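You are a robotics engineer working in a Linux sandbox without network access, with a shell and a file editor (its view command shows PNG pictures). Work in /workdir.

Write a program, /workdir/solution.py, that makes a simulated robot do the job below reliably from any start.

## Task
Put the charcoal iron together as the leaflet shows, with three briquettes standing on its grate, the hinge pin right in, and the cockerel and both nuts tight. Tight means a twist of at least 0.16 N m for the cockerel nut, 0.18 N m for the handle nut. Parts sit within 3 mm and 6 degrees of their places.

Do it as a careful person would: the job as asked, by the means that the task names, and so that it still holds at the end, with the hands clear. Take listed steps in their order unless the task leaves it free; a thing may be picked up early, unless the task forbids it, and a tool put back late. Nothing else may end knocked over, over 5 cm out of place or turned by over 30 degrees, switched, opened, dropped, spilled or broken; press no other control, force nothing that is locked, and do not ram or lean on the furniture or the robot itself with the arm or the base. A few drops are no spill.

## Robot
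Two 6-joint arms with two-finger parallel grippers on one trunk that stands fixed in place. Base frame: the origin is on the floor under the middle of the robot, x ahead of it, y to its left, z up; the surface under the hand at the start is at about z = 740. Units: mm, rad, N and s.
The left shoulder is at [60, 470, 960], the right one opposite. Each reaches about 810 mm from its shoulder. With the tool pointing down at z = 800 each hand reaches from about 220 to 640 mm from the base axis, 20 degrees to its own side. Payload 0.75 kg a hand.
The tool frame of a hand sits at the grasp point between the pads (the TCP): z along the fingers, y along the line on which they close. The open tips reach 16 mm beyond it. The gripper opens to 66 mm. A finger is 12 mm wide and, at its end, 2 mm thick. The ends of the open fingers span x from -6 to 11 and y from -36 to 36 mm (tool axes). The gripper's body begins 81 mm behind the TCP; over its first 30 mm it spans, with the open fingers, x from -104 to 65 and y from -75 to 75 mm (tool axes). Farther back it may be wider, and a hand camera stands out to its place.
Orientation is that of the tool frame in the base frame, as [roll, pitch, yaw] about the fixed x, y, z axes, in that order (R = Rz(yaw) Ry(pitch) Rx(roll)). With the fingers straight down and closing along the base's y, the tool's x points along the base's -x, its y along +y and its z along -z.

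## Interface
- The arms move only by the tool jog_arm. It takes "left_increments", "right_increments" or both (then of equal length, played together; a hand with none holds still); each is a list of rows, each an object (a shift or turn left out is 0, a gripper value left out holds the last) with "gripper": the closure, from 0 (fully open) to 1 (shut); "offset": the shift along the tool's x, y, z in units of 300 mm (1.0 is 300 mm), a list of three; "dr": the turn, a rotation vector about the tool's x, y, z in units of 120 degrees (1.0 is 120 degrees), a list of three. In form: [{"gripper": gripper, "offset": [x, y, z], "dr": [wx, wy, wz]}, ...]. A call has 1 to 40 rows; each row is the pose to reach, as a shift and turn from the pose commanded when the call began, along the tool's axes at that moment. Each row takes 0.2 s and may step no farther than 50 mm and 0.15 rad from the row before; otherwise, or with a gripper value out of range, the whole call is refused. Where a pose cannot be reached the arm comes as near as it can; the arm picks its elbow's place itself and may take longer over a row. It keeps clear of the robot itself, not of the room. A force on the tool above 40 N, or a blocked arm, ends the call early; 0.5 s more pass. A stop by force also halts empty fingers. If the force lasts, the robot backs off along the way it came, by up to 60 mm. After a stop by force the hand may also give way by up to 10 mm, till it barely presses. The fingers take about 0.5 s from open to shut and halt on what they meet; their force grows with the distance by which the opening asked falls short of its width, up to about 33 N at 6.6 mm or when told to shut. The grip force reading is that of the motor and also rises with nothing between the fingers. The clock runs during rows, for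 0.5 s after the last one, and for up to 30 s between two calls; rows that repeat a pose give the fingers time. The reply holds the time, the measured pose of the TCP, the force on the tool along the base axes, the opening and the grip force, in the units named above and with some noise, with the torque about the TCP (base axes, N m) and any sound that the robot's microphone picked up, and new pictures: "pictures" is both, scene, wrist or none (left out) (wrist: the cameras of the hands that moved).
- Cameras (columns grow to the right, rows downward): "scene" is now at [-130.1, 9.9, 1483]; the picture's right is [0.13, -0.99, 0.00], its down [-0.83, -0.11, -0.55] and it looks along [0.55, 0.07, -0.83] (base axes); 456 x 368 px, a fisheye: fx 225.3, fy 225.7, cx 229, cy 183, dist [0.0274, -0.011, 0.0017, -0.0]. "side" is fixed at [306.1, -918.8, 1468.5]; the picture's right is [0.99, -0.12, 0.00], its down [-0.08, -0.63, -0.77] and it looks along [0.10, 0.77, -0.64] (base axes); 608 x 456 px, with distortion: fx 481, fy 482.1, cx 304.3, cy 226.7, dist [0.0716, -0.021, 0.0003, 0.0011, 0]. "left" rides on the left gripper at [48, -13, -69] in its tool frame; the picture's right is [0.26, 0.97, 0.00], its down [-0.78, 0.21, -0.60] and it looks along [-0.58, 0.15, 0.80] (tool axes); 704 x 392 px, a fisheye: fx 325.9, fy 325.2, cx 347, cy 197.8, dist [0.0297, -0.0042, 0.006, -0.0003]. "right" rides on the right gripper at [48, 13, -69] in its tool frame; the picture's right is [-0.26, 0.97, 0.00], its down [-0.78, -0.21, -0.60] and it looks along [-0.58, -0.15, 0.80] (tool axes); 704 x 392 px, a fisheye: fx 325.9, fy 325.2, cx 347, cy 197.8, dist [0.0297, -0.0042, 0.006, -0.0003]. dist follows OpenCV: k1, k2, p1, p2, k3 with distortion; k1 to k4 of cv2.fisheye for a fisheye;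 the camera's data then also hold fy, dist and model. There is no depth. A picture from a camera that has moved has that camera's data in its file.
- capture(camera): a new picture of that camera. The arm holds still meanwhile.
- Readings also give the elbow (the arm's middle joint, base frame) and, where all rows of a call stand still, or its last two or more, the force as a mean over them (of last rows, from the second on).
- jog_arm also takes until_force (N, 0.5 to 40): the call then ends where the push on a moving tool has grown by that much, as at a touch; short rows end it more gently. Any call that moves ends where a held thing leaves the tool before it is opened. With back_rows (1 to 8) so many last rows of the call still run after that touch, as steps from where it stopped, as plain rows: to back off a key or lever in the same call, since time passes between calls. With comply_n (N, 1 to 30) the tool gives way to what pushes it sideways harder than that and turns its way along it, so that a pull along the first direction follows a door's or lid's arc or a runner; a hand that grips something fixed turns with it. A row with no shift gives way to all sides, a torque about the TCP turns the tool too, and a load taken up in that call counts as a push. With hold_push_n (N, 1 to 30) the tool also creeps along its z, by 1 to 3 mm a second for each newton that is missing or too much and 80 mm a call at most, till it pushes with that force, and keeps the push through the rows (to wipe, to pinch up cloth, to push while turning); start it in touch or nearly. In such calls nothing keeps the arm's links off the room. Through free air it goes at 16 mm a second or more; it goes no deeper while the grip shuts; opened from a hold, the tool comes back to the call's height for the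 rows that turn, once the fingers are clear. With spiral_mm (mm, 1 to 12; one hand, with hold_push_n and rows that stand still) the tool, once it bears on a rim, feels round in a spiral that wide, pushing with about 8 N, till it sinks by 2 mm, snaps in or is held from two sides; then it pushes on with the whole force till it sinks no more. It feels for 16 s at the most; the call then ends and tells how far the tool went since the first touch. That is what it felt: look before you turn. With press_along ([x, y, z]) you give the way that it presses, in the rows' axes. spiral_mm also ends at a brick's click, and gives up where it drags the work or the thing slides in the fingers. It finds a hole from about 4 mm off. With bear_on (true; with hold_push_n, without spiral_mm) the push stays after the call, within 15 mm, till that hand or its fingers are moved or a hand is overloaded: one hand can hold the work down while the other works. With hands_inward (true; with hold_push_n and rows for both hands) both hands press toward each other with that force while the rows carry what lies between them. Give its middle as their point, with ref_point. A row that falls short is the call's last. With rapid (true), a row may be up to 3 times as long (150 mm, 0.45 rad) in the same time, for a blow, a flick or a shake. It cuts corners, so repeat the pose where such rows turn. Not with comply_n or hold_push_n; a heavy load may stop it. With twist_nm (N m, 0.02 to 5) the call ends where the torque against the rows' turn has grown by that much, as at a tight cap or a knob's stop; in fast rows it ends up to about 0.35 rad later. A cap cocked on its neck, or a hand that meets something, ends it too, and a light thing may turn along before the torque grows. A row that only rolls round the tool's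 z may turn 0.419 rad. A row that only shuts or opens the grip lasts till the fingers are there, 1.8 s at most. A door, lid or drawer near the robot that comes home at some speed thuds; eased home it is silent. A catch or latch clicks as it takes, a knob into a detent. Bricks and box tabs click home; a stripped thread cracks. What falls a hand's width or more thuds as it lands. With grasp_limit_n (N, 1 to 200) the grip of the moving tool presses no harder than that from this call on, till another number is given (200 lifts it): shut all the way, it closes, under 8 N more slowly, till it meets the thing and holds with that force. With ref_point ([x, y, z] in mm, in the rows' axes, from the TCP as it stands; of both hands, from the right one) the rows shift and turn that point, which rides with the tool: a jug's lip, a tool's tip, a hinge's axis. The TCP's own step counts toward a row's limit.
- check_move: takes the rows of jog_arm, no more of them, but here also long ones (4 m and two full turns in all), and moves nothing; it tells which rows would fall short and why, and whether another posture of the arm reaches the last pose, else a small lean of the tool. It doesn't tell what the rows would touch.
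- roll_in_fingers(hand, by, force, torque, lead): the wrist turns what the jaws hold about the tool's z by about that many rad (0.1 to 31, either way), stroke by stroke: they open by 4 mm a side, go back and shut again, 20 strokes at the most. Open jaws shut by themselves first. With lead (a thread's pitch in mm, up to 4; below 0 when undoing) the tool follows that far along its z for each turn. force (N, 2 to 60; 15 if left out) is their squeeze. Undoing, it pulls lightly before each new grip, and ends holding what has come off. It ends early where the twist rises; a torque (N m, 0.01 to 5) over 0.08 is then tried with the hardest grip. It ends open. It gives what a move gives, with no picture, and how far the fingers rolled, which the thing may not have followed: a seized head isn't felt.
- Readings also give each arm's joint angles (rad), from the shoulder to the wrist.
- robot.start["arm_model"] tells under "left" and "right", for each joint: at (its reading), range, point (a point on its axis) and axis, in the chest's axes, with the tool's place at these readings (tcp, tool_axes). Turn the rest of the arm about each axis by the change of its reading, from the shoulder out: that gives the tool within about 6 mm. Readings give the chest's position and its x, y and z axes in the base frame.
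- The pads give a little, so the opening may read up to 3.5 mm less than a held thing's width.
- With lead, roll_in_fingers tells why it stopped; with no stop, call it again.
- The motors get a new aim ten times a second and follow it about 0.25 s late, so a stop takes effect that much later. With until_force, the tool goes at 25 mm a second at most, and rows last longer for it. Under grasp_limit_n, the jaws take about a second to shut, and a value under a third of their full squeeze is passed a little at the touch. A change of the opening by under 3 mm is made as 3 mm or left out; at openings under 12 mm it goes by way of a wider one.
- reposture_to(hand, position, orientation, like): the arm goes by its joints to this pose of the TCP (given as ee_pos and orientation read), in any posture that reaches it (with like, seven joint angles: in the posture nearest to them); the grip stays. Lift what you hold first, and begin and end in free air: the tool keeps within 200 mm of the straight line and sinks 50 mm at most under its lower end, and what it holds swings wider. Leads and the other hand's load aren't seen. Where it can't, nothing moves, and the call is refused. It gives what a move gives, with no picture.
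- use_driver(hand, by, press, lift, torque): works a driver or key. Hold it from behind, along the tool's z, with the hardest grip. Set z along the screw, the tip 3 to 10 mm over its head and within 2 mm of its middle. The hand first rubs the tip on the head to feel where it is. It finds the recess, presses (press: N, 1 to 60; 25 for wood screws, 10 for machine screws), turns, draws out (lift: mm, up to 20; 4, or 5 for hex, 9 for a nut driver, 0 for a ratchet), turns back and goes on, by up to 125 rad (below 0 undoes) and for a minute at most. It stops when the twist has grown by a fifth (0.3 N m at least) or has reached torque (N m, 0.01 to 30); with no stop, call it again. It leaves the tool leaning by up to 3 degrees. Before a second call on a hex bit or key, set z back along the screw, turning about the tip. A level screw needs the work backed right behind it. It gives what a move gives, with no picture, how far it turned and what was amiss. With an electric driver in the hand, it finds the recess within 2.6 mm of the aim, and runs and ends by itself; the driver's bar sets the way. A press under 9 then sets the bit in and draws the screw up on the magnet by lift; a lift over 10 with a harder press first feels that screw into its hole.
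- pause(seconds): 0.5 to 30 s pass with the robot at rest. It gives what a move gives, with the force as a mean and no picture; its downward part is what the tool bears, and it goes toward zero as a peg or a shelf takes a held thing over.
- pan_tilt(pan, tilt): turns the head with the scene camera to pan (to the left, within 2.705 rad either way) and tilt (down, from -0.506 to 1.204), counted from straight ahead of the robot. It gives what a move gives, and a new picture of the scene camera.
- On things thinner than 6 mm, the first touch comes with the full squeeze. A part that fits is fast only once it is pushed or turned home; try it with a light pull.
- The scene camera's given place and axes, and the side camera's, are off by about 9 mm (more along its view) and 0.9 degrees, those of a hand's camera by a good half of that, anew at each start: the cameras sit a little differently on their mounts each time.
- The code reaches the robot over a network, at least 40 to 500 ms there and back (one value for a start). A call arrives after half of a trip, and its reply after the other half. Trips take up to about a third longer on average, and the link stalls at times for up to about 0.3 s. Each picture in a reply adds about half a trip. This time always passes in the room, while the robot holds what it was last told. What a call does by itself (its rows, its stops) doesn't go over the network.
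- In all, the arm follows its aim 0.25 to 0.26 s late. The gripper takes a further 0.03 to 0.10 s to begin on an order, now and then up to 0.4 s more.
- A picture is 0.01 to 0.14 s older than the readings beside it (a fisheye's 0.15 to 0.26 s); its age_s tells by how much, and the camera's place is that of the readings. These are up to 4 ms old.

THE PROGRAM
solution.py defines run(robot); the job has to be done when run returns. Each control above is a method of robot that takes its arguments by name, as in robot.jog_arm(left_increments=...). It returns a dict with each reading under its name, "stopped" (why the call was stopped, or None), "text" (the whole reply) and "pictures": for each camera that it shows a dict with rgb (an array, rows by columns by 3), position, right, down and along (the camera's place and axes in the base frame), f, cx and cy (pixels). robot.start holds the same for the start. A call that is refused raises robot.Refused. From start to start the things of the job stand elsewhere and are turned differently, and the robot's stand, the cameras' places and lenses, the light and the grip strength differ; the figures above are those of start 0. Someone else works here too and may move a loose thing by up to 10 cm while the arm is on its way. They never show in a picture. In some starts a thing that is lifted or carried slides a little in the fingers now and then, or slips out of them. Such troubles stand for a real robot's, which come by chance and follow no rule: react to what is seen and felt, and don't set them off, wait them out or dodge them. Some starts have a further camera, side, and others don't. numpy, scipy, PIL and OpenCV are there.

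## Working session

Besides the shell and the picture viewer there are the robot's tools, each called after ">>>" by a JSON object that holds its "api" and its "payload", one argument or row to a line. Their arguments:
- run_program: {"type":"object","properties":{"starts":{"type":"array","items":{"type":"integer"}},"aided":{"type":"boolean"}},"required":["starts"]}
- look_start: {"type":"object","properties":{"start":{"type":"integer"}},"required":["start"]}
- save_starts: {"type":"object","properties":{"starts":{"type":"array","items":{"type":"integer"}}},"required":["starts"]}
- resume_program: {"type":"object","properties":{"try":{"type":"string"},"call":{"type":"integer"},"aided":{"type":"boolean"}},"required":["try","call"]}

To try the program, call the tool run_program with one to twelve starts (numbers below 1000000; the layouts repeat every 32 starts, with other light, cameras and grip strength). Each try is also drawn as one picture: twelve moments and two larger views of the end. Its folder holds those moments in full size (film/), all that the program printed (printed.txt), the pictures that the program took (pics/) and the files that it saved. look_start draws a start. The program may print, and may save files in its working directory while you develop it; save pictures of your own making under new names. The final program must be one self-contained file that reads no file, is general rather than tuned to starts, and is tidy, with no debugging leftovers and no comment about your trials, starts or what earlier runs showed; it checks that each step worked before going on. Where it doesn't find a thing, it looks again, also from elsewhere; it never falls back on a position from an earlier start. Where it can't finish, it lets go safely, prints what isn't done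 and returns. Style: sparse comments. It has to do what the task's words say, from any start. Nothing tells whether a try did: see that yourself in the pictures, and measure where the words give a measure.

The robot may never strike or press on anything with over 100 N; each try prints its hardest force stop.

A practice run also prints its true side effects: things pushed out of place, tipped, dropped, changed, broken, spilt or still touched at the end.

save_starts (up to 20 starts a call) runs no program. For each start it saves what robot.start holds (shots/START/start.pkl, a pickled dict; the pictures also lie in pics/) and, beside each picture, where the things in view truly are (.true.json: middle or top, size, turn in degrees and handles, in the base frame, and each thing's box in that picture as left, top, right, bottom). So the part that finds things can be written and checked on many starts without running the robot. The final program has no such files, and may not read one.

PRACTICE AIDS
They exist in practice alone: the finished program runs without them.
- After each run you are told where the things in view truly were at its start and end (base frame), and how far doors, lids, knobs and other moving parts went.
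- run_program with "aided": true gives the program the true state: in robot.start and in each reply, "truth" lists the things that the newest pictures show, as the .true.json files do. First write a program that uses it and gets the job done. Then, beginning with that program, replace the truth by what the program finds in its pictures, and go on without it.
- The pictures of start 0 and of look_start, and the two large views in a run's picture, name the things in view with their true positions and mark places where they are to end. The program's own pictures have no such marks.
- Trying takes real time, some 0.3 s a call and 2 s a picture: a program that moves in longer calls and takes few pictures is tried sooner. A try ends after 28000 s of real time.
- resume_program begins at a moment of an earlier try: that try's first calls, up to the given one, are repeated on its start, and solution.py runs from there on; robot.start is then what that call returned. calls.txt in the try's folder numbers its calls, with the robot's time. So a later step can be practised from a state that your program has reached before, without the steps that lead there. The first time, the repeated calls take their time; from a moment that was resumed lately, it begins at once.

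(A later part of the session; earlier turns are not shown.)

```bash
cd /workdir; cat src/a_geom.py src/b_shape.py src/c_parts.py
```

```text
"""Assembles the charcoal iron with two arms, guided by the cameras on the hands.

The parts' edges are fitted in the pictures, and one Kalman filter follows the parts' poses together with
the errors of the arms' joints and camera mounts. Lengths are in mm, poses are 4 x 4 matrices.
"""
import copy
from collections import Counter
from contextlib import suppress
from functools import lru_cache
from itertools import islice, product
from types import SimpleNamespace

import cv2
import numpy as np
from scipy.ndimage import minimum_filter, uniform_filter
from scipy.spatial import ConvexHull
from scipy.spatial.transform import Rotation

DEG = np.pi / 180
X, Y, Z = np.eye(3)
TABLE = 740.0
norm = np.linalg.norm


class Trouble(Exception):
    """A step did not work."""


# Geometry

def unit(v):
    return v / (norm(v, axis=-1, keepdims=True) + 1e-12)


def frame(p=(0, 0, 0), R=None):
    T = np.zeros(np.shape(p)[:-1] + (4, 4)) + np.eye(4)
    T[..., :3, 3] = p
    if R is not None:
        T[..., :3, :3] = R
    return T


def shift(x=0.0, y=0.0, z=0.0):
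    return frame(np.stack(np.broadcast_arrays(x, y, z), -1))


def skew(v):
    return np.array([[0, -v[2], v[1]], [v[2], 0, -v[0]], [-v[1], v[0], 0]])


def turn(axis, degrees):
    a = np.asarray(degrees)[..., None, None] * DEG
    K = skew(axis)
    return frame(np.zeros(a.shape[:-2] + (3,)), np.eye(3) + np.sin(a) * K + (1 - np.cos(a)) * (K @ K))


def twist(v):
    return frame(v[..., :3], Rotation.from_rotvec(v[..., 3:]).as_matrix())


def untwist(T):
    return np.concatenate([T[..., :3, 3], Rotation.from_matrix(T[..., :3, :3]).as_rotvec()], -1)


def inv(T):
    R = np.swapaxes(T[..., :3, :3], -1, -2)
    return frame(-(R @ T[..., :3, 3:])[..., 0], R)


def carry(T, P):
    P = np.asarray(P)
    return P @ np.swapaxes(T[..., :3, :3], -1, -2) + (T[..., None, :3, 3] if P.ndim > 1 else T[..., :3, 3])


def adjoint(T):
    R = T[:3, :3]
    return np.block([[R, skew(T[:3, 3]) @ R], [np.zeros((3, 3)), R]])


def heading(v):
    return np.arctan2(v[..., 1], v[..., 0]) / DEG


def wrap(degrees):
    return (degrees + 180) % 360 - 180


def angle(a, b):
    return np.arccos(np.clip((unit(a) * unit(b)).sum(-1), -1, 1)) / DEG


def blend(A, B, t):
    return A @ twist(untwist(inv(A) @ B) * np.asarray(t)[..., None])


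def spread(mm, degrees):
    return np.diag(np.r_[np.broadcast_to(mm, 3), np.broadcast_to(degrees, 3) * DEG] ** 2)


def mesh(*ranges):
    return [a.ravel() for a in np.meshgrid(*ranges, indexing="ij")]


# Shapes

class Piece:
    """A stack of outlines (counter-clockwise about the stacking direction) joined by facets."""

    def __init__(self, rings, tone, solid=True, drawn=True):
        r = np.array(rings, float)
        nxt = np.roll(r, -1, 1)
        side = unit(np.cross(nxt[1:] - r[:-1], r[1:] - nxt[:-1]))
        cap = unit(np.cross(r - r[:, :1], nxt - r[:, :1]).sum(1))
        faces = np.concatenate([np.broadcast_to(-cap[0], side[:1].shape), side,
                                np.broadcast_to(cap[-1], side[:1].shape)])
        around = np.stack([r, nxt, faces[:-1], faces[1:]], 2).reshape(-1, 4, 3)
        along = np.stack([r[:-1], r[1:], np.roll(side, 1, 1), side], 2).reshape(-1, 4, 3)
        self.edges = np.concatenate([around, along])
        if callable(drawn):
            self.edges = self.edges[drawn(self.edges[:, :2].mean(1))]
        elif not drawn:
            self.edges = self.edges[:0]
        self.sharp = (self.edges[:, 2] * self.edges[:, 3]).sum(1) < 0.78
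        self.points = r.reshape(-1, 3) if solid else None
        self.tone = tone

    def moved(self, T):
        self.edges = np.concatenate([carry(T, self.edges[:, :2]), self.edges[:, 2:] @ T[:3, :3].T], 1)
        if self.points is not None:
            self.points = carry(T, self.points)
        return self


def prism(outline, z0, z1, tone, **options):
    return Piece([[(x, y, z) for x, y in outline] for z in (z0, z1)], tone, **options)


def box(xs, ys, zs, tone, **options):
    (a, b), (c, d) = sorted(xs), sorted(ys)
    return prism([(a, c), (b, c), (b, d), (a, d)], *zs, tone, **options)


def circle(radius, n=20, x=0.0, y=0.0):
    a = np.arange(n) * 2 * np.pi / n
    return np.c_[x + radius * np.cos(a), y + radius * np.sin(a)]


def lathe(profile, tone, n=20, x=0.0, y=0.0, **options):
    return Piece([np.c_[circle(r, n, x, y), np.full(n, z)] for r, z in profile], tone, **options)


def mark(outline, z, tone, closed=True):
    """A line on a face that looks along +z, such as a hole's rim."""
    piece = prism(outline, z - 1, z, tone, solid=False)
    n = len(outline)
    piece.edges = piece.edges[n:2 * n - (not closed)]
    piece.edges[:, 2] = Z
    piece.sharp = np.ones(len(piece.edges), bool)
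    return piece


class Shape:
    def __init__(self, pieces):
        self.pieces = pieces
        self.edges = np.concatenate([p.edges for p in pieces])
        self.sharp = np.concatenate([p.sharp for p in pieces])
        self.tone = np.concatenate([np.full(len(p.edges), p.tone) for p in pieces])
        self.holes = [p.edges for p in pieces if p.points is None and (p.edges[:, 2] == p.edges[0, 2]).all()]
        self.hulls = [ConvexHull(p.points) for p in pieces if p.points is not None]
        planes = [np.unique(h.equations.round(4), axis=0) for h in self.hulls]
        self.planes = np.concatenate(planes).astype(np.float32)
        self.first = np.cumsum([0] + [len(p) for p in planes[:-1]])
        self.corners = np.concatenate([h.points[h.vertices] for h in self.hulls])
        self.centre = (self.corners.min(0) + self.corners.max(0)) / 2
        self.half = np.ptp(self.corners, axis=0) / 2
        self.radius = norm(self.corners - self.centre, axis=1).max()

    @lru_cache(None)
    def skin(self, pitch):
        """Points all over the surface, about pitch apart."""
        points = [self.corners]
        for hull in self.hulls:
            for a, b, c in hull.points[hull.simplices]:
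                n = int(1.5 * max(norm(b - a), norm(c - b), norm(a - c)) / pitch) + 1
                i, j = np.tril_indices(n + 1)
                points.append(a + np.outer(i / n, b - a) + np.outer(j / n, c - b))
        points = np.concatenate(points)
        points = points[self.depth(points) > -0.5]
        points = points[np.argsort(-norm(points - self.centre, axis=1))]
        return points[np.unique(np.round(points / pitch), axis=0, return_index=True)[1]]

    def depth(self, P):
        """Roughly the distance of points from the shape, negative inside."""
        d = np.float32(P) @ self.planes[:, :3].T + self.planes[:, 3]
        return np.maximum.reduceat(d, self.first, axis=1).min(1)

    def distance(self, P, within=24):
        """The least distance of each set of points from the shape, a lower bound where it is large."""
        d = (abs(P - self.centre) - self.half).max(-1)
        near = d < within
        if near.any():
            d[near] = np.maximum(d[near], self.depth(P[near]))
        return d.min(-1)

    def hides(self, eye, P, grow=-0.25, reach=1.0):
        """Whether the shape lies between the eye and each point."""
        ray = P - eye
        t = np.clip(ray @ (self.centre - eye) / (ray * ray).sum(1), 0, reach)
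        near = norm(eye + ray * t[:, None] - self.centre, axis=1) < self.radius + max(grow, 0)
        out = np.zeros(len(P), bool)
        if near.any():
            rate = np.float32(ray[near]) @ self.planes[:, :3].T
            rate[rate == 0] = 1e-9
            t = np.float32(grow - self.planes[:, :3] @ eye - self.planes[:, 3]) / rate
            enter = np.maximum.reduceat(np.where(rate < 0, t, 0), self.first, axis=1)
            leave = np.minimum.reduceat(np.where(rate > 0, t, reach), self.first, axis=1)
            out[near] = (np.maximum(enter, 0) < np.minimum(leave, reach)).any(1)
        return out

    def seen_edges(self, eye, pitch):
        """Points on the edges that show from the eye, about pitch (rad) apart."""
        a, b, n1, n2 = self.edges.transpose(1, 0, 2)
        sight = eye - (a + b) / 2
        f1, f2 = (n1 * sight).sum(1) > 0, (n2 * sight).sum(1) > 0
        use = np.flatnonzero((f1 != f2) | (self.sharp & f1))
        seen = norm(np.cross(b - a, unit(sight)), axis=1) / norm(sight, axis=1)
        ends = np.cumsum(seen[use]) / pitch
        at = np.arange(0.5, ends[-1], 1.0) if len(use) else np.zeros(0)
        k = np.searchsorted(ends, at)
        e = use[k]
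        t = 1 - (ends[k] - at) * pitch / seen[e]
        P = a[e] + (b - a)[e] * t[:, None]
        out = unit(np.cross((b - a)[e], P - eye))
        out *= np.where((out * (n1 + n2)[e]).sum(1) < 0, -1, 1)[:, None]
        keep = ~self.hides(eye, P)
        beyond = P + out * norm(P - eye, axis=1)[:, None] * 0.005
        rim = (f1 != f2)[e] & ~self.hides(eye, beyond, 0, 9)
        return SimpleNamespace(P=P[keep], out=out[keep], rim=rim[keep], tone=self.tone[e][keep])


# The parts. The iron's frame has its origin under the rear wall, x toward the nose and z up.

IRON, STEEL, BRASS, RED, WOOD, BARE, BORE = range(7)
STATIONS = np.array([0, 24.8, 63.7, 104.2, 134.7, 164.7, 195.3, 220])
WIDTHS = np.array([43.8, 49.8, 53.7, 52.8, 47.7, 36.7, 19.3, 1.3])
SOLE, FLOOR, RIM, WALL, DECK, LID = 7.8, 11.8, 78.2, 4.0, 166.7, 2.8
BAYS = np.array([29.7, 77.6, 125.4])
HINGE_X, HINGE_Z, LUG = -12.9, 86.5, 41.7
FRONT_STUD, FRONT_TOP = 189.0, 92.4
STUDS, STUD_TOP = (30.0, 140.0), 102.3
SHORT, LONG = 20.0, 38.0
BIRD = np.array([
    (3.2, 14.8), (4.4, 20.4), (16.2, 29.6), (14.6, 37.2), (18.9, 36.2), (14.9, 44.9), (19.6, 43.0), (17.2, 49.0),
    (11.1, 51.2), (5.6, 45.5), (3.6, 36.7), (-1.4, 33.6), (-7.0, 37.5), (-9.1, 44.1), (-10.0, 52.9), (-15.2, 53.8),
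    (-19.1, 51.8), (-18.4, 48.0), (-22.4, 45.6), (-17.7, 44.1), (-17.6, 40.9), (-15.7, 39.1), (-15.8, 30.5),
    (-12.3, 23.3), (-5.7, 18.9), (-4.7, 13.9)])
BOTH = (-1, 1)


def half_width(x):
    return np.interp(x, STATIONS, WIDTHS)


def mirrored(x, w):
    return np.r_[np.c_[x, -np.array(w)], np.c_[x, w][::-1]]


def wall_piece(a, b, side, z, **options):
    u, v = half_width([a, b])
    outline = np.array([(a, u - WALL), (b, v - WALL), (b, v), (a, u)]) * [1, side]
    return prism(outline[::side], z, RIM, IRON, **options)


def body_shape():
    def top(middle):
        return middle[:, 2] > RIM - 1

    outline = mirrored(STATIONS, WIDTHS)
    nose = np.r_[DECK, STATIONS[6:]]
    pieces = [prism(outline, SOLE, RIM - 5, IRON, solid=False, drawn=lambda middle: middle[:, 2] < RIM - 12),
              prism(outline, 0, SOLE, STEEL, drawn=False),
              prism(mirrored(nose, half_width(nose)), SOLE, RIM, IRON, drawn=top),
              box((0, WALL), (-WIDTHS[0], WIDTHS[0]), (SOLE, RIM), IRON, drawn=top),
              lathe([(2.8, RIM), (2.8, FRONT_TOP)], STEEL, 12, FRONT_STUD),
              box((-7.2, 0), (-17, 17), (9.5, 16.5), IRON),
              mark(circle(11, 16, 34.5), 0, IRON).moved(turn(Y, -90))]
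    notches = 21 + 20.96 * np.arange(7)
    for s in BOTH:
        pieces += [box((-21.6, 0), (s * 34.2, s * LUG), (65, 95), IRON),
                   box((-7.2, 0), (s * 17, s * 26), (9.5, 46.4), IRON)]
        pieces += [mark(circle(3.65, 12, HINGE_X, s * HINGE_Z), y, IRON).moved(turn(X, 90 * s)) for y in (-34.2, LUG)]
        pieces += [wall_piece(a, b, s, SOLE, drawn=False) for a, b in zip(STATIONS, np.r_[STATIONS[1:5], DECK])]
        pieces += [wall_piece(a, b, s, RIM - 5, solid=False, drawn=top)
                   for a, b in zip(np.r_[WALL, notches + 6], np.r_[notches - 6, DECK])]
    return Shape(pieces)


def lid_shape():
    return Shape([prism(mirrored(STATIONS, WIDTHS), 0, LID, IRON),
                  box((-21, 0), (-32.8, 32.8), (0, 15.5), IRON),
                  box((65.8, 107.7), (-8.9, 8.9), (LID, 16.5), IRON, drawn=False),
                  mark(circle(4.4, 12, FRONT_STUD + 0.3), LID, IRON),
                  *(lathe([(2.8, LID), (2.8, STUD_TOP)], STEEL, 12, x) for x in STUDS),
                  *(mark(circle(3.5, 12, -13.1, s * 7.8), 32.8, IRON).moved(turn(X, 90 * s)) for s in BOTH)])


def grate_shape():
    outline = mirrored([0.7, 19.1, 58.4, 99, 129.7, 160], [39, 44.1, 48.2, 47.3, 42.1, 29.6])
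    slots = np.add.outer(BAYS, [-11.9, 0, 11.9]).ravel()
    return Shape([prism(outline, 5.9, 9.5, IRON), prism(outline * [0.9, 0.8] + [8, 0], 0, 5.9, IRON, drawn=False),
                  *(box((x - 1.8, x + 1.8), (-12.6, 12.6), (9.5, top), IRON)
                    for x, top in ((5.2, 15.3), (53.4, 56), (101.7, 56), (149.9, 15.3))),
                  *(box((3.5, 151.5), (s * 22.1, s * 23.8), (9.5, 13.3), IRON) for s in BOTH),
                  *(mark(mirrored([x - 2.6, x + 2.6], [19.3, 19.3]), 9.5, IRON) for x in slots)])


def briquette_shape():
    return Shape([lathe([(19, 0), (19, 44)], IRON, 6), mark(circle(4.5, 12), 44, IRON)])


def shutter_shape():
    return Shape([prism(mirrored([0, 2.6, 46], [18.2, 20.8, 20.8]), 0, 2.6, BRASS),
                  box((34.3, 45.6), (-8.8, 8.8), (2.6, 12.5), BRASS)])


def pin_shape():
    return Shape([lathe([(6, 0), (8, 2), (8, 16)], BRASS), lathe([(2.45, 16), (2.45, 99), (1.2, 104)], STEEL, 12)])


def cockerel_shape():
    lobes = [0, 1, 24, 25], [1, 2, 11, 22, 23, 24], [2, 3, 5, 7, 8, 9, 10, 11], [11, 12, 13, 21, 22], \
        [13, 14, 15, 16, 17, 19, 21]
    bird = [prism(BIRD, -3.5, 3.5, BRASS, solid=False)] + [prism(BIRD[i], -3.5, 3.5, BRASS, drawn=False) for i in lobes]
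    return Shape([*(piece.moved(turn(X, 90)) for piece in bird),
                  lathe([(12.5, 0), (12.5, 4.4), (10.8, 9.5), (6.8, 14.9)], BRASS),
                  mark(circle(4), 0, BRASS).moved(turn(X, 180))])


def sleeve_shape(length):
    return Shape([lathe([(8.1, 0), (8.1, length)], STEEL), mark(circle(3.45), length, STEEL),
                  mark(circle(3.45), 0, STEEL).moved(turn(X, 180))])


def shield_shape():
    a = np.linspace(0, np.pi / 2, 6)
    corner = np.c_[55.7 + 18.3 * np.cos(a), 8.7 + 18.3 * np.sin(a)]
    half = np.r_[corner, corner[::-1] * [-1, 1]]
    return Shape([prism(np.r_[half, -half], 0, 2, BRASS), *(mark(circle(3.6, 12, s * 55), 2, BRASS) for s in BOTH)])


def handle_shape():
    grip = lathe([(11.6 - 2.2 * u * u, 39.5 * u) for u in np.linspace(-1, 1, 7)], RED)
    return Shape([grip.moved(shift(z=11.5) @ turn(Y, 90)),
                  *(box((s * 39.5, s * 72), (-11.5, 11.5), (0, 23), RED) for s in BOTH),
                  *(mark(circle(4.4, 12, s * 55.4), 23, RED) for s in BOTH),
                  *(mark(circle(4.4, 12, s * 55.4), 0, RED).moved(turn(X, 180)) for s in BOTH)])


def nut_shape():
    return Shape([lathe([(7.7, 0), (7.7, 4)], BRASS), lathe([(8.5, 4), (12.95, 6.2), (12.95, 13.4), (11.95, 14.8)], BRASS),
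                  mark(circle(3), 14.8, BRASS), mark(circle(3.6), 0, BRASS).moved(turn(X, 180))])


def board_shape():
    return Shape([box((-80, 80), (-125, 125), (0, 8), WOOD), box((15.5, 73.5), (10.2, 30.2), (8, 23.7), WOOD),
                  box((65.8, 76.6), (-79, -61.2), (8, 16.1), WOOD),
                  *(lathe([(2.7, 8), (2.7, 17.3)], WOOD, 8, -55, y) for y in range(-100, 101, 50))])


def stand_shape():
    return Shape([box((-50, 50), (-35, 35), (0, 6), WOOD), *(box((s * 26, s * 34), (-35, 35), (6, 18), WOOD) for s in BOTH)])


def leaflet_shape():
    side = [(0, 0), (200, 0), (129, 265), (122, 268), (-3, 3)]
    return Shape([prism(side, -207, 207, STEEL, drawn=False).moved(turn(X, 90))])


@lru_cache(None)
def finger_shape(gap):
    side = np.array([(8.4, 16), (19.7, -39.5), (26.8, -46.7), (28.8, -52.9), (28.4, -59.6), (26.8, -65.4),
                     (24, -81), (-26, -81), (-20.6, -39.5), (-1.5, 16)])
    inner = gap / 2 + 0.09 * (16 - side[:, 1])
    outer = gap / 2 + np.where(side[:, 1] > 0, 1.9, 25.3 + 0.32 * (-39.5 - side[:, 1]))
    pieces = []
    for s in BOTH:
        rings = np.array([np.c_[side[:, 0], s * y, side[:, 1]] for y in (inner, outer)])[::s]
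        pieces += [Piece(rings, IRON, solid=False, drawn=lambda middle: middle[:, 2] > -64),
                   Piece(rings[:, [0, 1, 8, 9]], IRON, drawn=False), Piece(rings[:, 1:9], IRON, drawn=False)]
    return Shape(pieces)


@lru_cache(None)
def palm_shape(side):
    bracket = prism([(-106, -150), (-26, -160), (-26, -81), (-50, -81), (-106, -92)], -24, 24, IRON).moved(turn(X, 90))
    return Shape([box((-26, 26), (-76, 76), (-125, -81), IRON), box((-35, 35), (-35, 35), (-215, -125), IRON), bracket,
                  box((36, 64), (0, side * 26), (-92, -60), IRON)])


def hand_shape(gap, side, elbow):
    """A hand with its forearm, which leads to the elbow."""
    wrist = np.array([0, 0, -200.0])
    along = unit(elbow - wrist)
    across = unit(np.cross(along, Y))
    forearm = lathe([(45, -45), (45, 300)], IRON, 8).moved(frame(wrist, np.c_[across, np.cross(along, across), along]))
    return Shape([*finger_shape(gap).pieces, *palm_shape(side).pieces, forearm])


PLATFORM = Shape([box((-400, 182), (-640, 640), (TABLE, 835), IRON),
                  *(lathe([(80, 835), (80, 1000)], IRON, 12, 60, s * 470) for s in BOTH)])
```

```bash
cd /workdir; cat src/d_view.py src/e_arm.py
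```

```text
# Pictures

def camera_pose(picture):
    axes = np.array([picture["right"], picture["down"], picture["along"]]).T
    return frame(picture["position"], Rotation.from_matrix(axes).as_matrix())


def soft(x):
    return 1 / (1 + np.exp(-np.clip(x, -30, 30)))


def pick(image, uv):
    """An image's values at any array of pixel positions."""
    flat = np.float32(uv).reshape(-1, 2)
    n = len(flat)
    flat = np.concatenate([flat, np.zeros((-n % 256 + 256, 2), np.float32)]).reshape(-1, 256, 2)
    out = cv2.remap(image, flat, None, cv2.INTER_LINEAR, borderMode=cv2.BORDER_REPLICATE)
    return out.reshape(-1, *image.shape[2:])[:n].reshape(uv.shape[:-1] + image.shape[2:]) / np.float32(255)


def backdrop(image, mask, default):
    """The smooth level of an image where the mask is set, spread over the rest."""
    pair = cv2.resize(np.float32(np.dstack([image * mask, mask])), None, fx=0.125, fy=0.125, interpolation=cv2.INTER_AREA)
    pair = cv2.GaussianBlur(pair, (0, 0), 3) + 0.1 * cv2.GaussianBlur(pair, (0, 0), 10)
    return cv2.resize((pair[..., 0] + 0.002 * default) / (pair[..., 1] + 0.002), image.shape[::-1])


class View:
    """A fisheye picture, with maps of its edges and of how much each pixel looks like each material."""

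    def __init__(self, picture, tint=None):
        self.f = np.array([picture["f"], picture["fy"]])
        self.c = np.array([picture["cx"], picture["cy"]])
        self.k = np.array(picture["dist"])
        self.rgb = picture["rgb"]
        self.size = np.array(self.rgb.shape[1::-1])
        pixels = np.dstack(np.indices(self.rgb.shape[:2])[::-1])
        self.free = np.uint8(255) * (norm((pixels - self.c) / self.f, axis=2) < 1.04)
        self.coarse = self.rays(pixels[1::4, 1::4] + 0.5).reshape(-1, 3)

        rgb = cv2.GaussianBlur(np.float32(self.rgb), (0, 0), 0.85) + 4
        self.slope = [np.int16(cv2.Sobel(rgb, cv2.CV_32F, *d, ksize=1) * 127.5) for d in ((1, 0), (0, 1))]
        light = rgb.mean(2)
        u, v = np.log(rgb[..., 0] / rgb[..., 1]), np.log(rgb[..., 1] / rgb[..., 2])
        if tint is None:
            table = (light > 110) & (u > -0.03) & (u < 0.2) & (v > 0.13) & (v < 0.36)
            tint = (np.median(u[table]), np.median(v[table])) if table.sum() > 500 else (0.1, 0.22)
        self.tint = tint
        u, v = u - tint[0], v - tint[1]
        table = (light > 80) & (abs(u) < 0.06) & (abs(v + 0.02) < 0.08)
        light = light / (np.median(light[table]) if table.sum() > 500 else 180)
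        table &= light > 0.7
        u, v = u - backdrop(u, table, 0), v - backdrop(v, table, 0)
        wood = soft((u - 0.11) / 0.025) * soft((0.2 - v + u) / 0.05) * soft((v - u + 0.16) / 0.04)
        light = light / backdrop(light, table | ((wood > 0.5) & (light > 0.6)), 1)
        lit = soft((light - 0.16) / 0.03)
        brass, red = soft((v - u - 0.2) / 0.05), soft((u - 0.38 - 0.3 * np.maximum(v - 0.3, 0)) / 0.05)
        self.light = np.uint8(255 * np.minimum(light, 1))
        self.like = np.uint8(255 * np.array([
            soft((0.66 - light) / 0.05) * soft((0.17 - v) / 0.04) * soft((0.2 - u) / 0.04) * soft((u + 0.2) / 0.03),
            np.maximum(soft((-0.07 - v) / 0.018), soft((0.72 - light) / 0.04) * (1 - brass) * (1 - red)),
            brass * lit, red * lit, wood * soft((light - 0.33) / 0.05),
            soft((0.08 - abs(u)) / 0.015) * soft((0.09 - abs(v - 0.02)) / 0.015) * soft((light - 0.5) / 0.05),
            soft((0.62 - light / cv2.morphologyEx(light, cv2.MORPH_CLOSE, np.ones((9, 9)))) / 0.06)]))

    def project(self, P):
        r = np.hypot(P[..., 0], P[..., 1]) + 1e-9
        a = np.minimum(np.arctan2(r, P[..., 2]), 1.7)
        s, k = a * a, self.k
        bent = a * (1 + s * (k[0] + s * (k[1] + s * (k[2] + s * k[3]))))
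        return self.c + self.f * P[..., :2] * (bent / r)[..., None]

    def rays(self, uv):
        m = (np.asarray(uv, float) - self.c) / self.f
        bent = norm(m, axis=-1) + 1e-9
        a, k = bent, self.k
        for _ in range(6):
            s = a * a
            a = bent / (1 + s * (k[0] + s * (k[1] + s * (k[2] + s * k[3]))))
        return np.concatenate([m * (np.sin(a) / bent)[..., None], np.cos(a)[..., None]], -1)

    def shows(self, uv, border=4):
        inside = ((uv > border) & (uv < self.size - 1 - border)).all(-1)
        return inside & (pick(self.free, uv) > 0.9)

    def edges_of(self, shape, T, others=(), pitch=4.0):
        """The visible edge points of a shape at T; T and the other things are in the camera's frame."""
        e = shape.seen_edges(inv(T)[:3, 3], pitch / self.f[0])
        Q = carry(T, e.P)
        keep = self.shows(self.project(Q))
        for other, where in others:
            back = inv(where)
            keep[keep] = ~other.hides(back[:3, 3], carry(back, Q[keep]), 0.3, 0.985)
        e.share = np.full(len(keep), (keep & e.rim).sum() / (e.rim.sum() + 1e-9))
        return SimpleNamespace(**{k: v[keep] for k, v in vars(e).items()})

    def lay(self, e, T):
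        """Pixels and outward normals of edge points, and how a shift of a point moves it along that normal."""
        Q = carry(T, e.P)
        uv = self.project(Q)
        J = np.stack([self.project(Q + 0.01 * a) - uv for a in (X, Y, Z)], -1) / 0.01 @ T[:3, :3]
        run = np.einsum("nij,nj->ni", J, np.cross(e.out, unit(Q) @ T[:3, :3]))
        n = unit(run[:, ::-1] * [1, -1])
        n *= np.sign(np.einsum("ni,nij,nj->n", n, J, e.out))[:, None]
        return uv, n, np.einsum("ni,nij->nj", n, J)

    def nearest_edges(self, e, uv, n, reach):
        """For each point, how far along its normal the likeliest edge lies, and how clear that edge is."""
        steps = np.arange(-np.ceil(reach) - 1, np.ceil(reach) + 1.1, 0.5)
        line = uv[:, None] + n[:, None] * steps[:, None]
        band = line[:, :, None] + (n[:, ::-1] * [1, -1])[:, None, None] * np.array([-1.5, 0, 1.5])[:, None]
        gx, gy = (pick(s, band).mean(2) for s in self.slope)
        nx, ny = n[:, 0, None, None], n[:, 1, None, None]
        across = gx * nx + gy * ny
        g, askew = norm(across, axis=2), norm(gx * ny - gy * nx, axis=2)
        like = np.zeros((2, *g.shape))
        for tone in np.unique(e.tone):
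            i = e.tone == tone
            like[:, i] = pick(self.like[tone], np.array([line[i] + n[i, None] * d for d in (-2.5, 2.5)]))
        inner = 0.08 + 0.92 * np.minimum(*like)
        outer = (0.1 + 0.9 * like[0]) * (1 - 0.6 * like[1])
        outer = np.where((e.tone == STEEL)[:, None], np.maximum(outer, 0.45), outer)
        clear = np.where(e.rim[:, None], outer, np.maximum(0.6 * inner, 0.25 * (e.tone == STEEL)[:, None]))
        clear = clear * g * g / (g * g + 8 + 50 * pick(self.light, line) + 3 * askew * askew) * (pick(self.free, line) > 0.9)
        clear[:, 1:-1] *= (g[:, 1:-1] >= g[:, :-2]) & (g[:, 1:-1] > g[:, 2:])
        best = 1 + np.argmax((clear * (g + 1) ** 0.3 * np.exp(-(steps / reach) ** 2))[:, 1:-1], axis=1)
        i = np.arange(len(uv))
        a, b, c = g[i, best - 1], g[i, best], g[i, best + 1]
        return steps[best] + 0.25 * np.clip((a - c) / (a - 2 * b + c - 1e-6), -1, 1), clear[i, best]

    def hollowness(self, shape, T):
        """How much darker than their rims the holes are that a shape at T turns to the camera, less what is due."""
        total = 0.0
        for edges in shape.holes:
            rim = carry(T, edges[:, 0])
            middle = rim.mean(0)
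            uv = self.project(middle + np.multiply.outer([0.55, 1.5], rim - middle))
            within, beyond = pick(self.light, uv) + 0.02
            facing = -unit(middle) @ T[:3, :3] @ edges[0, 2]
            total += max(facing - 0.2, 0) * self.shows(uv).all() * (np.mean(np.clip(1 - within / beyond, -1, 1)) - 0.2)
        return total

    def covered(self, shapes, grow):
        """The pixels that shapes, posed in the camera's frame and grown by some mm, cover."""
        mask = np.zeros(len(self.coarse), bool)
        for shape, T in shapes:
            back = inv(T)
            mask |= shape.hides(back[:3, 3], carry(back, 2000 * self.coarse), grow)
        mask = np.float32(mask).reshape(self.size[1] // 4, -1)
        return cv2.resize(mask, tuple(self.size), interpolation=cv2.INTER_LINEAR) > 0.2

    def fit(self, shape, T, prior, cov, others, reaches, pitch):
        """Slides a shape from T onto the picture's edges; cov is the doubt of the prior, in the shape's frame."""
        stiff = np.linalg.inv(cov)
        for step, reach in enumerate(reaches):
            if step % 2 == 0:
                e = self.edges_of(shape, T, others, pitch)
                if e.rim.sum() < 4:
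                    return SimpleNamespace(T=T, score=0.0, count=0.0, share=0.0, doubt=0.0)
            uv, n, G = self.lay(e, T)
            d, clear = self.nearest_edges(e, uv, n, reach)
            J = np.c_[G, np.cross(e.P, G)]
            off, x = untwist(inv(prior) @ T), np.zeros(6)
            for _ in range(4):
                r = d - J @ x
                w = clear / (1 + (r / (0.45 * reach)) ** 2) ** 2 / (0.5 + 0.35 * reach) ** 2
                info = J.T @ (J * w[:, None])
                x = np.linalg.solve(info + stiff, J.T @ (w * d) - stiff @ off)
            T = T @ twist(x)
        off = untwist(inv(prior) @ T)
        hit = np.minimum(clear * 1.6, 1) * np.exp(-0.5 * (r / 0.9) ** 2)
        weight = np.where(e.rim, 1, 0.3)
        noise = np.linalg.inv(info + 1e-3 * stiff)
        return SimpleNamespace(T=T, score=hit @ weight / weight.sum(), count=weight.sum() * pitch, share=e.share[0],
                               doubt=off @ stiff @ off, error=noise @ (info + stiff) @ off, noise=noise)

    def seek(self, shape, T, cov, others=(), pitch=None):
        """The best fit of a shape that is expected at T, searched for as widely as its covariance asks."""
        size = shape.radius * self.f[0] / norm(carry(T, shape.centre))
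        pitch = pitch or np.clip(size / 18, 2, 6)
        e = self.edges_of(shape, T, others, 2 * pitch)
        if e.rim.sum() < 3:
            return SimpleNamespace(T=T, score=0.0, count=0.0, share=0.0, doubt=0.0)
        G = self.lay(e, T)[2]
        J = np.c_[G, np.cross(e.P, G)]
        reach = 2.5 * np.sqrt(np.percentile((J @ cov * J).sum(1), 80))
        starts = [T]
        if reach > max(6, min(size / 5, 12)):
            starts += [U for _, U in self.scan(shape, T, min(reach, 90), 2)]
        first = np.clip(reach, 3, np.clip(size / 5, 4, 16))
        reaches = np.geomspace(first, 1.6, 4 if first < 5 else 6 if first < 9 else 10)
        fits = [self.fit(shape, U, T, cov, others, reaches, pitch) for U in starts]
        return max(fits, key=lambda f: f.score * f.count / (f.count + size) - 0.004 * f.doubt)

    def scan(self, shape, T, reach, keep):
        """The best places of a shape's outline within reach (pixels) of T, as (score, pose)."""
        size = shape.radius * self.f[0] / norm(carry(T, shape.centre))
        e = shape.seen_edges(inv(T)[:3, 3], np.clip(size / 10, 2.5, 30) / self.f[0])
        if e.rim.sum() < 8:
            return []
        uv, n, _ = self.lay(e, T)
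        gap = np.clip(size / 14, 2, 5)
        steps = np.arange(-(reach // gap), reach // gap + 1) * gap
        moves = np.stack(np.meshgrid(steps, steps), -1)
        score = np.zeros(moves.shape[:2])
        for tone in np.unique(e.tone[e.rim]):
            i = e.rim & (e.tone == tone)
            at = moves[:, :, None] + uv[i]
            within, beyond = (pick(self.like[tone], at + n[i] * d * gap) for d in (-1, 1))
            score += np.where(self.shows(at, 0), within * (1 - 0.75 * beyond), 0.3).sum(2)
        score /= e.rim.sum()
        peaks = np.argwhere(score >= cv2.dilate(score, np.ones((5, 5))))
        peaks = sorted(peaks, key=lambda p: -score[tuple(p)])[:keep]
        middle = uv.mean(0)
        found = []
        for p in peaks:
            a, b = self.rays(middle), self.rays(middle + moves[tuple(p)])
            found.append((score[tuple(p)], turn(unit(np.cross(a, b)), angle(a, b)) @ T))
        return found


# The arms. Their six joints are the waist, shoulder, elbow, forearm roll, wrist pitch and wrist roll.

LOW = np.array([-1.9, -1.815, 0.035, -3.054, 0.15, -3.054])
HIGH = np.array([1.9, 1.2217, 3.1067, 3.054, 2.199, 3.054])
# With these limits the left elbow stays under the shelf on the wall
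STOOPED = np.r_[LOW[0], 0.04, LOW[2:]]
PARKED = np.array([0.1, 0.14, 1.35, 0, 1.95, 0])
UPPER_ARM, CRANK, FOREARM, HAND = np.hypot(300, 59.55), np.arctan2(59.55, 300), 300.0, 199.8
OPEN = 66.0
DOWN = turn(Y, 180)
PAD = shift(3.4, 0, 10)
DRAG = np.array([0.08, 0.2, 0.18, 0.1, 0.13, 0.14]) * DEG


def shoulder(side):
    return np.array([60.0, -470.0 * side, 960.0])


def forward(side, q):
    a = np.moveaxis(np.asarray(q), -1, 0) / DEG
    return (frame(shoulder(side)) @ turn(Z, side * a[0]) @ turn(Y, a[1]) @ shift(59.55, 0, 300) @ turn(Y, a[2] - 90)
            @ shift(FOREARM) @ turn(X, side * a[3]) @ turn(Y, a[4]) @ turn(X, side * a[5]) @ shift(HAND) @ turn(Y, 90))


def span(weight):
    """How far the wrist may go from the shoulder. Farther out, a load makes the joints' friction read as a blow."""
    return UPPER_ARM + FOREARM - 6 - 150 * weight ** 2


def inverse(side, T, weight=0.0):
    """The joints for tool poses, and how far (rad) they are from a limit, negative beyond it."""
    w = T[..., :3, 3] - T[..., :3, 2] * HAND - shoulder(side)
    waist, r = np.arctan2(w[..., 1], w[..., 0]), np.hypot(w[..., 0], w[..., 1])
    spare = span(weight) - norm(w, axis=-1)
    d = np.clip(norm(w, axis=-1), 30, UPPER_ARM + FOREARM - 3)
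    rise = np.arctan2(r, w[..., 2])
    upper = rise - np.arccos((UPPER_ARM ** 2 + d * d - FOREARM ** 2) / (2 * UPPER_ARM * d))
    pitch = np.arctan2(UPPER_ARM * np.cos(upper) - d * np.cos(rise), d * np.sin(rise) - UPPER_ARM * np.sin(upper))
    M = turn(Y, -pitch / DEG) @ turn(Z, -waist / DEG) @ T @ turn(Y, -90)
    q = np.stack([side * waist, upper - CRANK, pitch + np.pi / 2 - upper + CRANK,
                  side * np.arctan2(M[..., 1, 0], -M[..., 2, 0]), np.arccos(np.clip(M[..., 0, 0], -1, 1)),
                  side * np.arctan2(M[..., 0, 1], M[..., 0, 2])], -1)
    return q, np.minimum(np.minimum(q - LOW, HIGH - q).min(-1), spare / 100)


def forearm(side, T):
    """Points along the forearm's axis for tool poses."""
    q = inverse(side, T)[0] / DEG
    elbow = carry(frame(shoulder(side)) @ turn(Z, side * q[:, 0]) @ turn(Y, q[:, 1]), [59.55, 0, 300])
    return np.linspace(carry(T, -HAND * Z), elbow, 20, axis=1)


def drawn_in(side, T, weight):
    """Tool poses, shifted level toward the shoulder as far as it takes to keep the arm well bent."""
    w = T[..., :3, 3] - T[..., :3, 2] * HAND - shoulder(side)
    excess = norm(w[..., :2], axis=-1) - np.sqrt(np.maximum((span(weight) - 12) ** 2 - w[..., 2] ** 2, 1))
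    return frame(-np.maximum(excess, 0)[..., None] * unit(w * [1, 1, 0])) @ T


def attitude(yaw=0.0, lean=0.0, toward=0.0):
    """A tool that points down, turned by yaw and then leant so that its fingers point toward a heading."""
    return turn(Z, toward) @ turn(Y, -np.asarray(lean)) @ turn(Z, np.asarray(yaw) - toward) @ DOWN


def eased(n):
    t = np.arange(1, n + 1) / n
    return t - 0.4 * np.sin(2 * np.pi * t) / (2 * np.pi)


class Arm:
    """One arm. Its joints truly stand at the readings plus the offsets, which the filter finds."""

    def __init__(self, robot, name, slot):
        self.robot, self.name, self.side = robot, name, 1 if name == "right" else -1
        self.slot, self.mount_slot = slice(slot, slot + 6), slice(slot + 6, slot + 12)
        self.low = LOW if name == "right" else STOOPED
        self.offsets, self.sense, self.drag = np.zeros(6), np.zeros(6), DRAG.copy()
        self.doubt = np.diag(np.r_[np.zeros(6), 0.3 * DRAG] ** 2)
        self.held, self.width, self.opening, self.halted = None, 0.0, OPEN, False
        self.unlearn()
        self.take(robot.start)
        self.lose_step()
        self.read_at_picture = self.read
        self.mount = inv(self.reading) @ camera_pose(robot.start["pictures"][name])

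    def take(self, reply):
        def value(key):
            return np.array(reply[f"{self.name}_{key}"])

        self.reply = reply
        self.reading = frame(value("ee_pos"), Rotation.from_euler("xyz", value("orientation")).as_matrix())
        self.read = inverse(self.side, self.reading)[0]
        self.gap, self.force = float(value("finger_gap")), value("wrist_force")
        return reply

    @property
    def joints(self):
        return self.read + self.offsets

    @property
    def pose(self):
        return forward(self.side, self.joints)

    @property
    def elbow(self):
        return np.array(self.reply[self.name + "_elbow"])

    @property
    def weight(self):
        return self.held.kind.weight if self.held else 0.0

    @property
    def emptied(self):
        """Whether the fingers have lost what they held."""
        return bool(self.held) and self.gap < min(self.width - 3, 3)

    @property
    def wrist(self):
        """The roll that the tool was last sent to, in degrees."""
        return self.side * self.goal[5] / DEG

    @property
    def goal(self):
        """The joints that the arm was last sent to."""
        return self.target + self.offsets

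    def jacobian(self, q):
        return untwist(inv(forward(self.side, q)) @ forward(self.side, q + 1e-5 * np.eye(6))).T / 1e-5

    def solve(self, T, weight=0.0):
        q, slack = inverse(self.side, T, weight)
        return q, np.minimum(slack, np.minimum(q - self.offsets - self.low, HIGH - q + self.offsets).min(-1))

    def lags(self, q):
        """How far the soft joints come to rest from their aims: by weight and, either way, by friction."""
        reach = norm((carry(forward(self.side, q), -110 * Z) - shoulder(self.side))[..., :2], axis=-1)
        elbow = UPPER_ARM * np.sin(q[..., 1] + CRANK)
        own = np.stack([reach + 0.8 * elbow, reach - elbow], -1) @ np.eye(6)[1:3] * DEG / 600
        load = np.stack([reach, reach - elbow], -1) @ np.eye(6)[1:3] * self.weight * DEG / 400
        return self.sag + own + load, self.drag + abs(own + 0.3 * load) * [0, 0.5, 0.25, 0, 0, 0]

    def play(self, path, opening=None, rest=0, pictures="none", **options):
        """Runs through a path of joints, aiming past them by their lag, and lets the arm rest for some rows."""
        aims, place, targets = [self.aim], self.read, np.asarray(path) - self.offsets
        self.sense = np.zeros(6)
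        for self.target, sag, drag in zip(targets, *self.lags(targets)):
            moving = abs(self.target - place) > 0.04 * DEG
            self.sense = np.where(moving, np.sign(self.target - place), self.sense)
            place = np.where(moving, self.target, place)
            aim = np.where(self.sense != 0, self.target - sag + self.sense * drag, aims[-1])
            aim = np.clip(aim, LOW - 0.05 * np.eye(6)[4], HIGH)
            move = untwist(inv(forward(self.side, aims[-1])) @ forward(self.side, aim))
            aims += list(np.linspace(aims[-1], aim, int(max(norm(move[:3]) / 46, norm(move[3:]) / 0.112)) + 2)[1:])
        while len(aims) > 1:
            T, self.aim, aims = forward(self.side, aims[:23]), aims[:23][-1], aims[22:]
            last = len(aims) < 2
            self.send(inv(T[0]) @ T[1:], opening, rest * last, pictures=pictures if last else "none", **options)
            if self.halted:
                break

    def send(self, moves, opening=None, rest=0, **options):
        rows = [{"offset": (s[:3] / 300).tolist(), "dr": (s[3:] / (120 * DEG)).tolist()} for s in untwist(moves)]
        rows += rows[-1:] * rest
        if opening is not None:
            self.opening = opening
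            rows = [dict(row, gripper=1 - opening / OPEN) for row in rows]
        reply = self.take(self.robot.jog_arm(**{self.name + "_increments": rows}, **options))
        self.halted = bool(reply["stopped"]) or "out of reach" in reply["text"]
        if self.halted or {"hold_push_n", "comply_n"} & set(options):
            self.lose_step()
        return reply

    def lose_step(self):
        """A call that ends early or gives way leaves the commanded pose known only roughly."""
        self.target, self.aim, self.in_step = self.read, self.read - self.lags(self.read)[0], False

    def regain_step(self):
        if self.in_step:
            return
        self.aim = np.clip(self.read - self.lags(self.read)[0], LOW + 0.02, HIGH - 0.02)
        T = forward(self.side, self.aim)
        self.take(self.robot.reposture_to(
            hand=self.name, position=T[:3, 3].tolist(), like=np.insert(self.aim, 2, 0).tolist(),
            orientation=Rotation.from_matrix(T[:3, :3]).as_euler("xyz").tolist()))
        self.target, self.in_step = self.read, True

    def unlearn(self):
        """The sag changes with the posture and the load."""
        self.sag = np.zeros(6)
        self.doubt[:6] = self.doubt[:, :6] = 0
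        self.doubt[:6, :6] = np.diag((np.array([0.1, 0.3, 0.35, 0.2, 0.3, 0.2]) * DEG) ** 2)

    def between(self, a, b, step, straight=False):
        """Joints on the way from a to b, near enough to one another to be rows."""
        T = forward(self.side, a + np.outer(np.linspace(0, 1, 11), b - a))
        moves = untwist(inv(T[:-1]) @ T[1:])
        t = eased(int(14 * max(norm(moves[:, :3], axis=1).max() / step, norm(moves[:, 3:], axis=1).max() / 0.105)) + 1)
        if straight and abs(b - a).max() < 1:
            return inverse(self.side, blend(T[0], T[-1], t))[0]
        return a + np.outer(t, b - a)

    def glide(self, T, step=12, opening=None, rest=2, **options):
        """Moves the tool in a straight line."""
        start = forward(self.side, self.goal)
        move = untwist(inv(start) @ T)
        n = int(max(norm(move[:3]) / step, norm(move[3:]) / 0.08)) + 1
        self.play(self.solve(blend(start, T, np.arange(1, n + 1) / n))[0], opening, rest, **options)

    def roll(self, degrees, pace=23, rest=2, **options):
        """Turns the last joint alone, by so many degrees a row."""
        n = int(abs(degrees) / pace) + 1
        change = self.side * degrees * DEG * np.eye(6)[5]
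        self.aim, self.target = self.aim + change, self.target + change
        self.send(turn(Z, degrees * np.arange(1, n + 1) / n), rest=rest, **options)

    def miss(self, point=PAD):
        """How far a point of the tool is from where it was sent, in the robot's axes."""
        return (forward(self.side, self.goal) @ point - self.pose @ point)[:3, 3]

    def tune(self):
        """Learns the joints' sag and drag from where the last move, a free one, has ended."""
        moved = self.sense != 0
        J = self.jacobian(self.joints)
        back = np.linalg.inv(J)
        noise = back @ spread(0.3, 0.08) @ back.T + np.eye(6) * (0.04 * DEG) ** 2
        H = np.c_[np.eye(6), -np.diag(self.sense)][moved]
        self.doubt[:6, :6] += 0.3 * noise + np.diag((np.array([0, 0.03, 0.03, 0, 0, 0]) * DEG) ** 2)
        gain = np.linalg.solve(H @ self.doubt @ H.T + noise[moved][:, moved], H @ self.doubt).T
        change = gain @ (self.read - self.target)[moved]
        self.sag, self.drag = self.sag + change[:6], np.maximum(self.drag + change[6:], 0)
        self.doubt -= gain @ H @ self.doubt
        self.sense = np.zeros(6)

    def grip(self, opening, **options):
        """Moves the fingers alone."""
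        self.opening = opening
        return self.take(self.robot.jog_arm(**{self.name + "_increments": [{"gripper": 1 - opening / OPEN}]}, **options))
```

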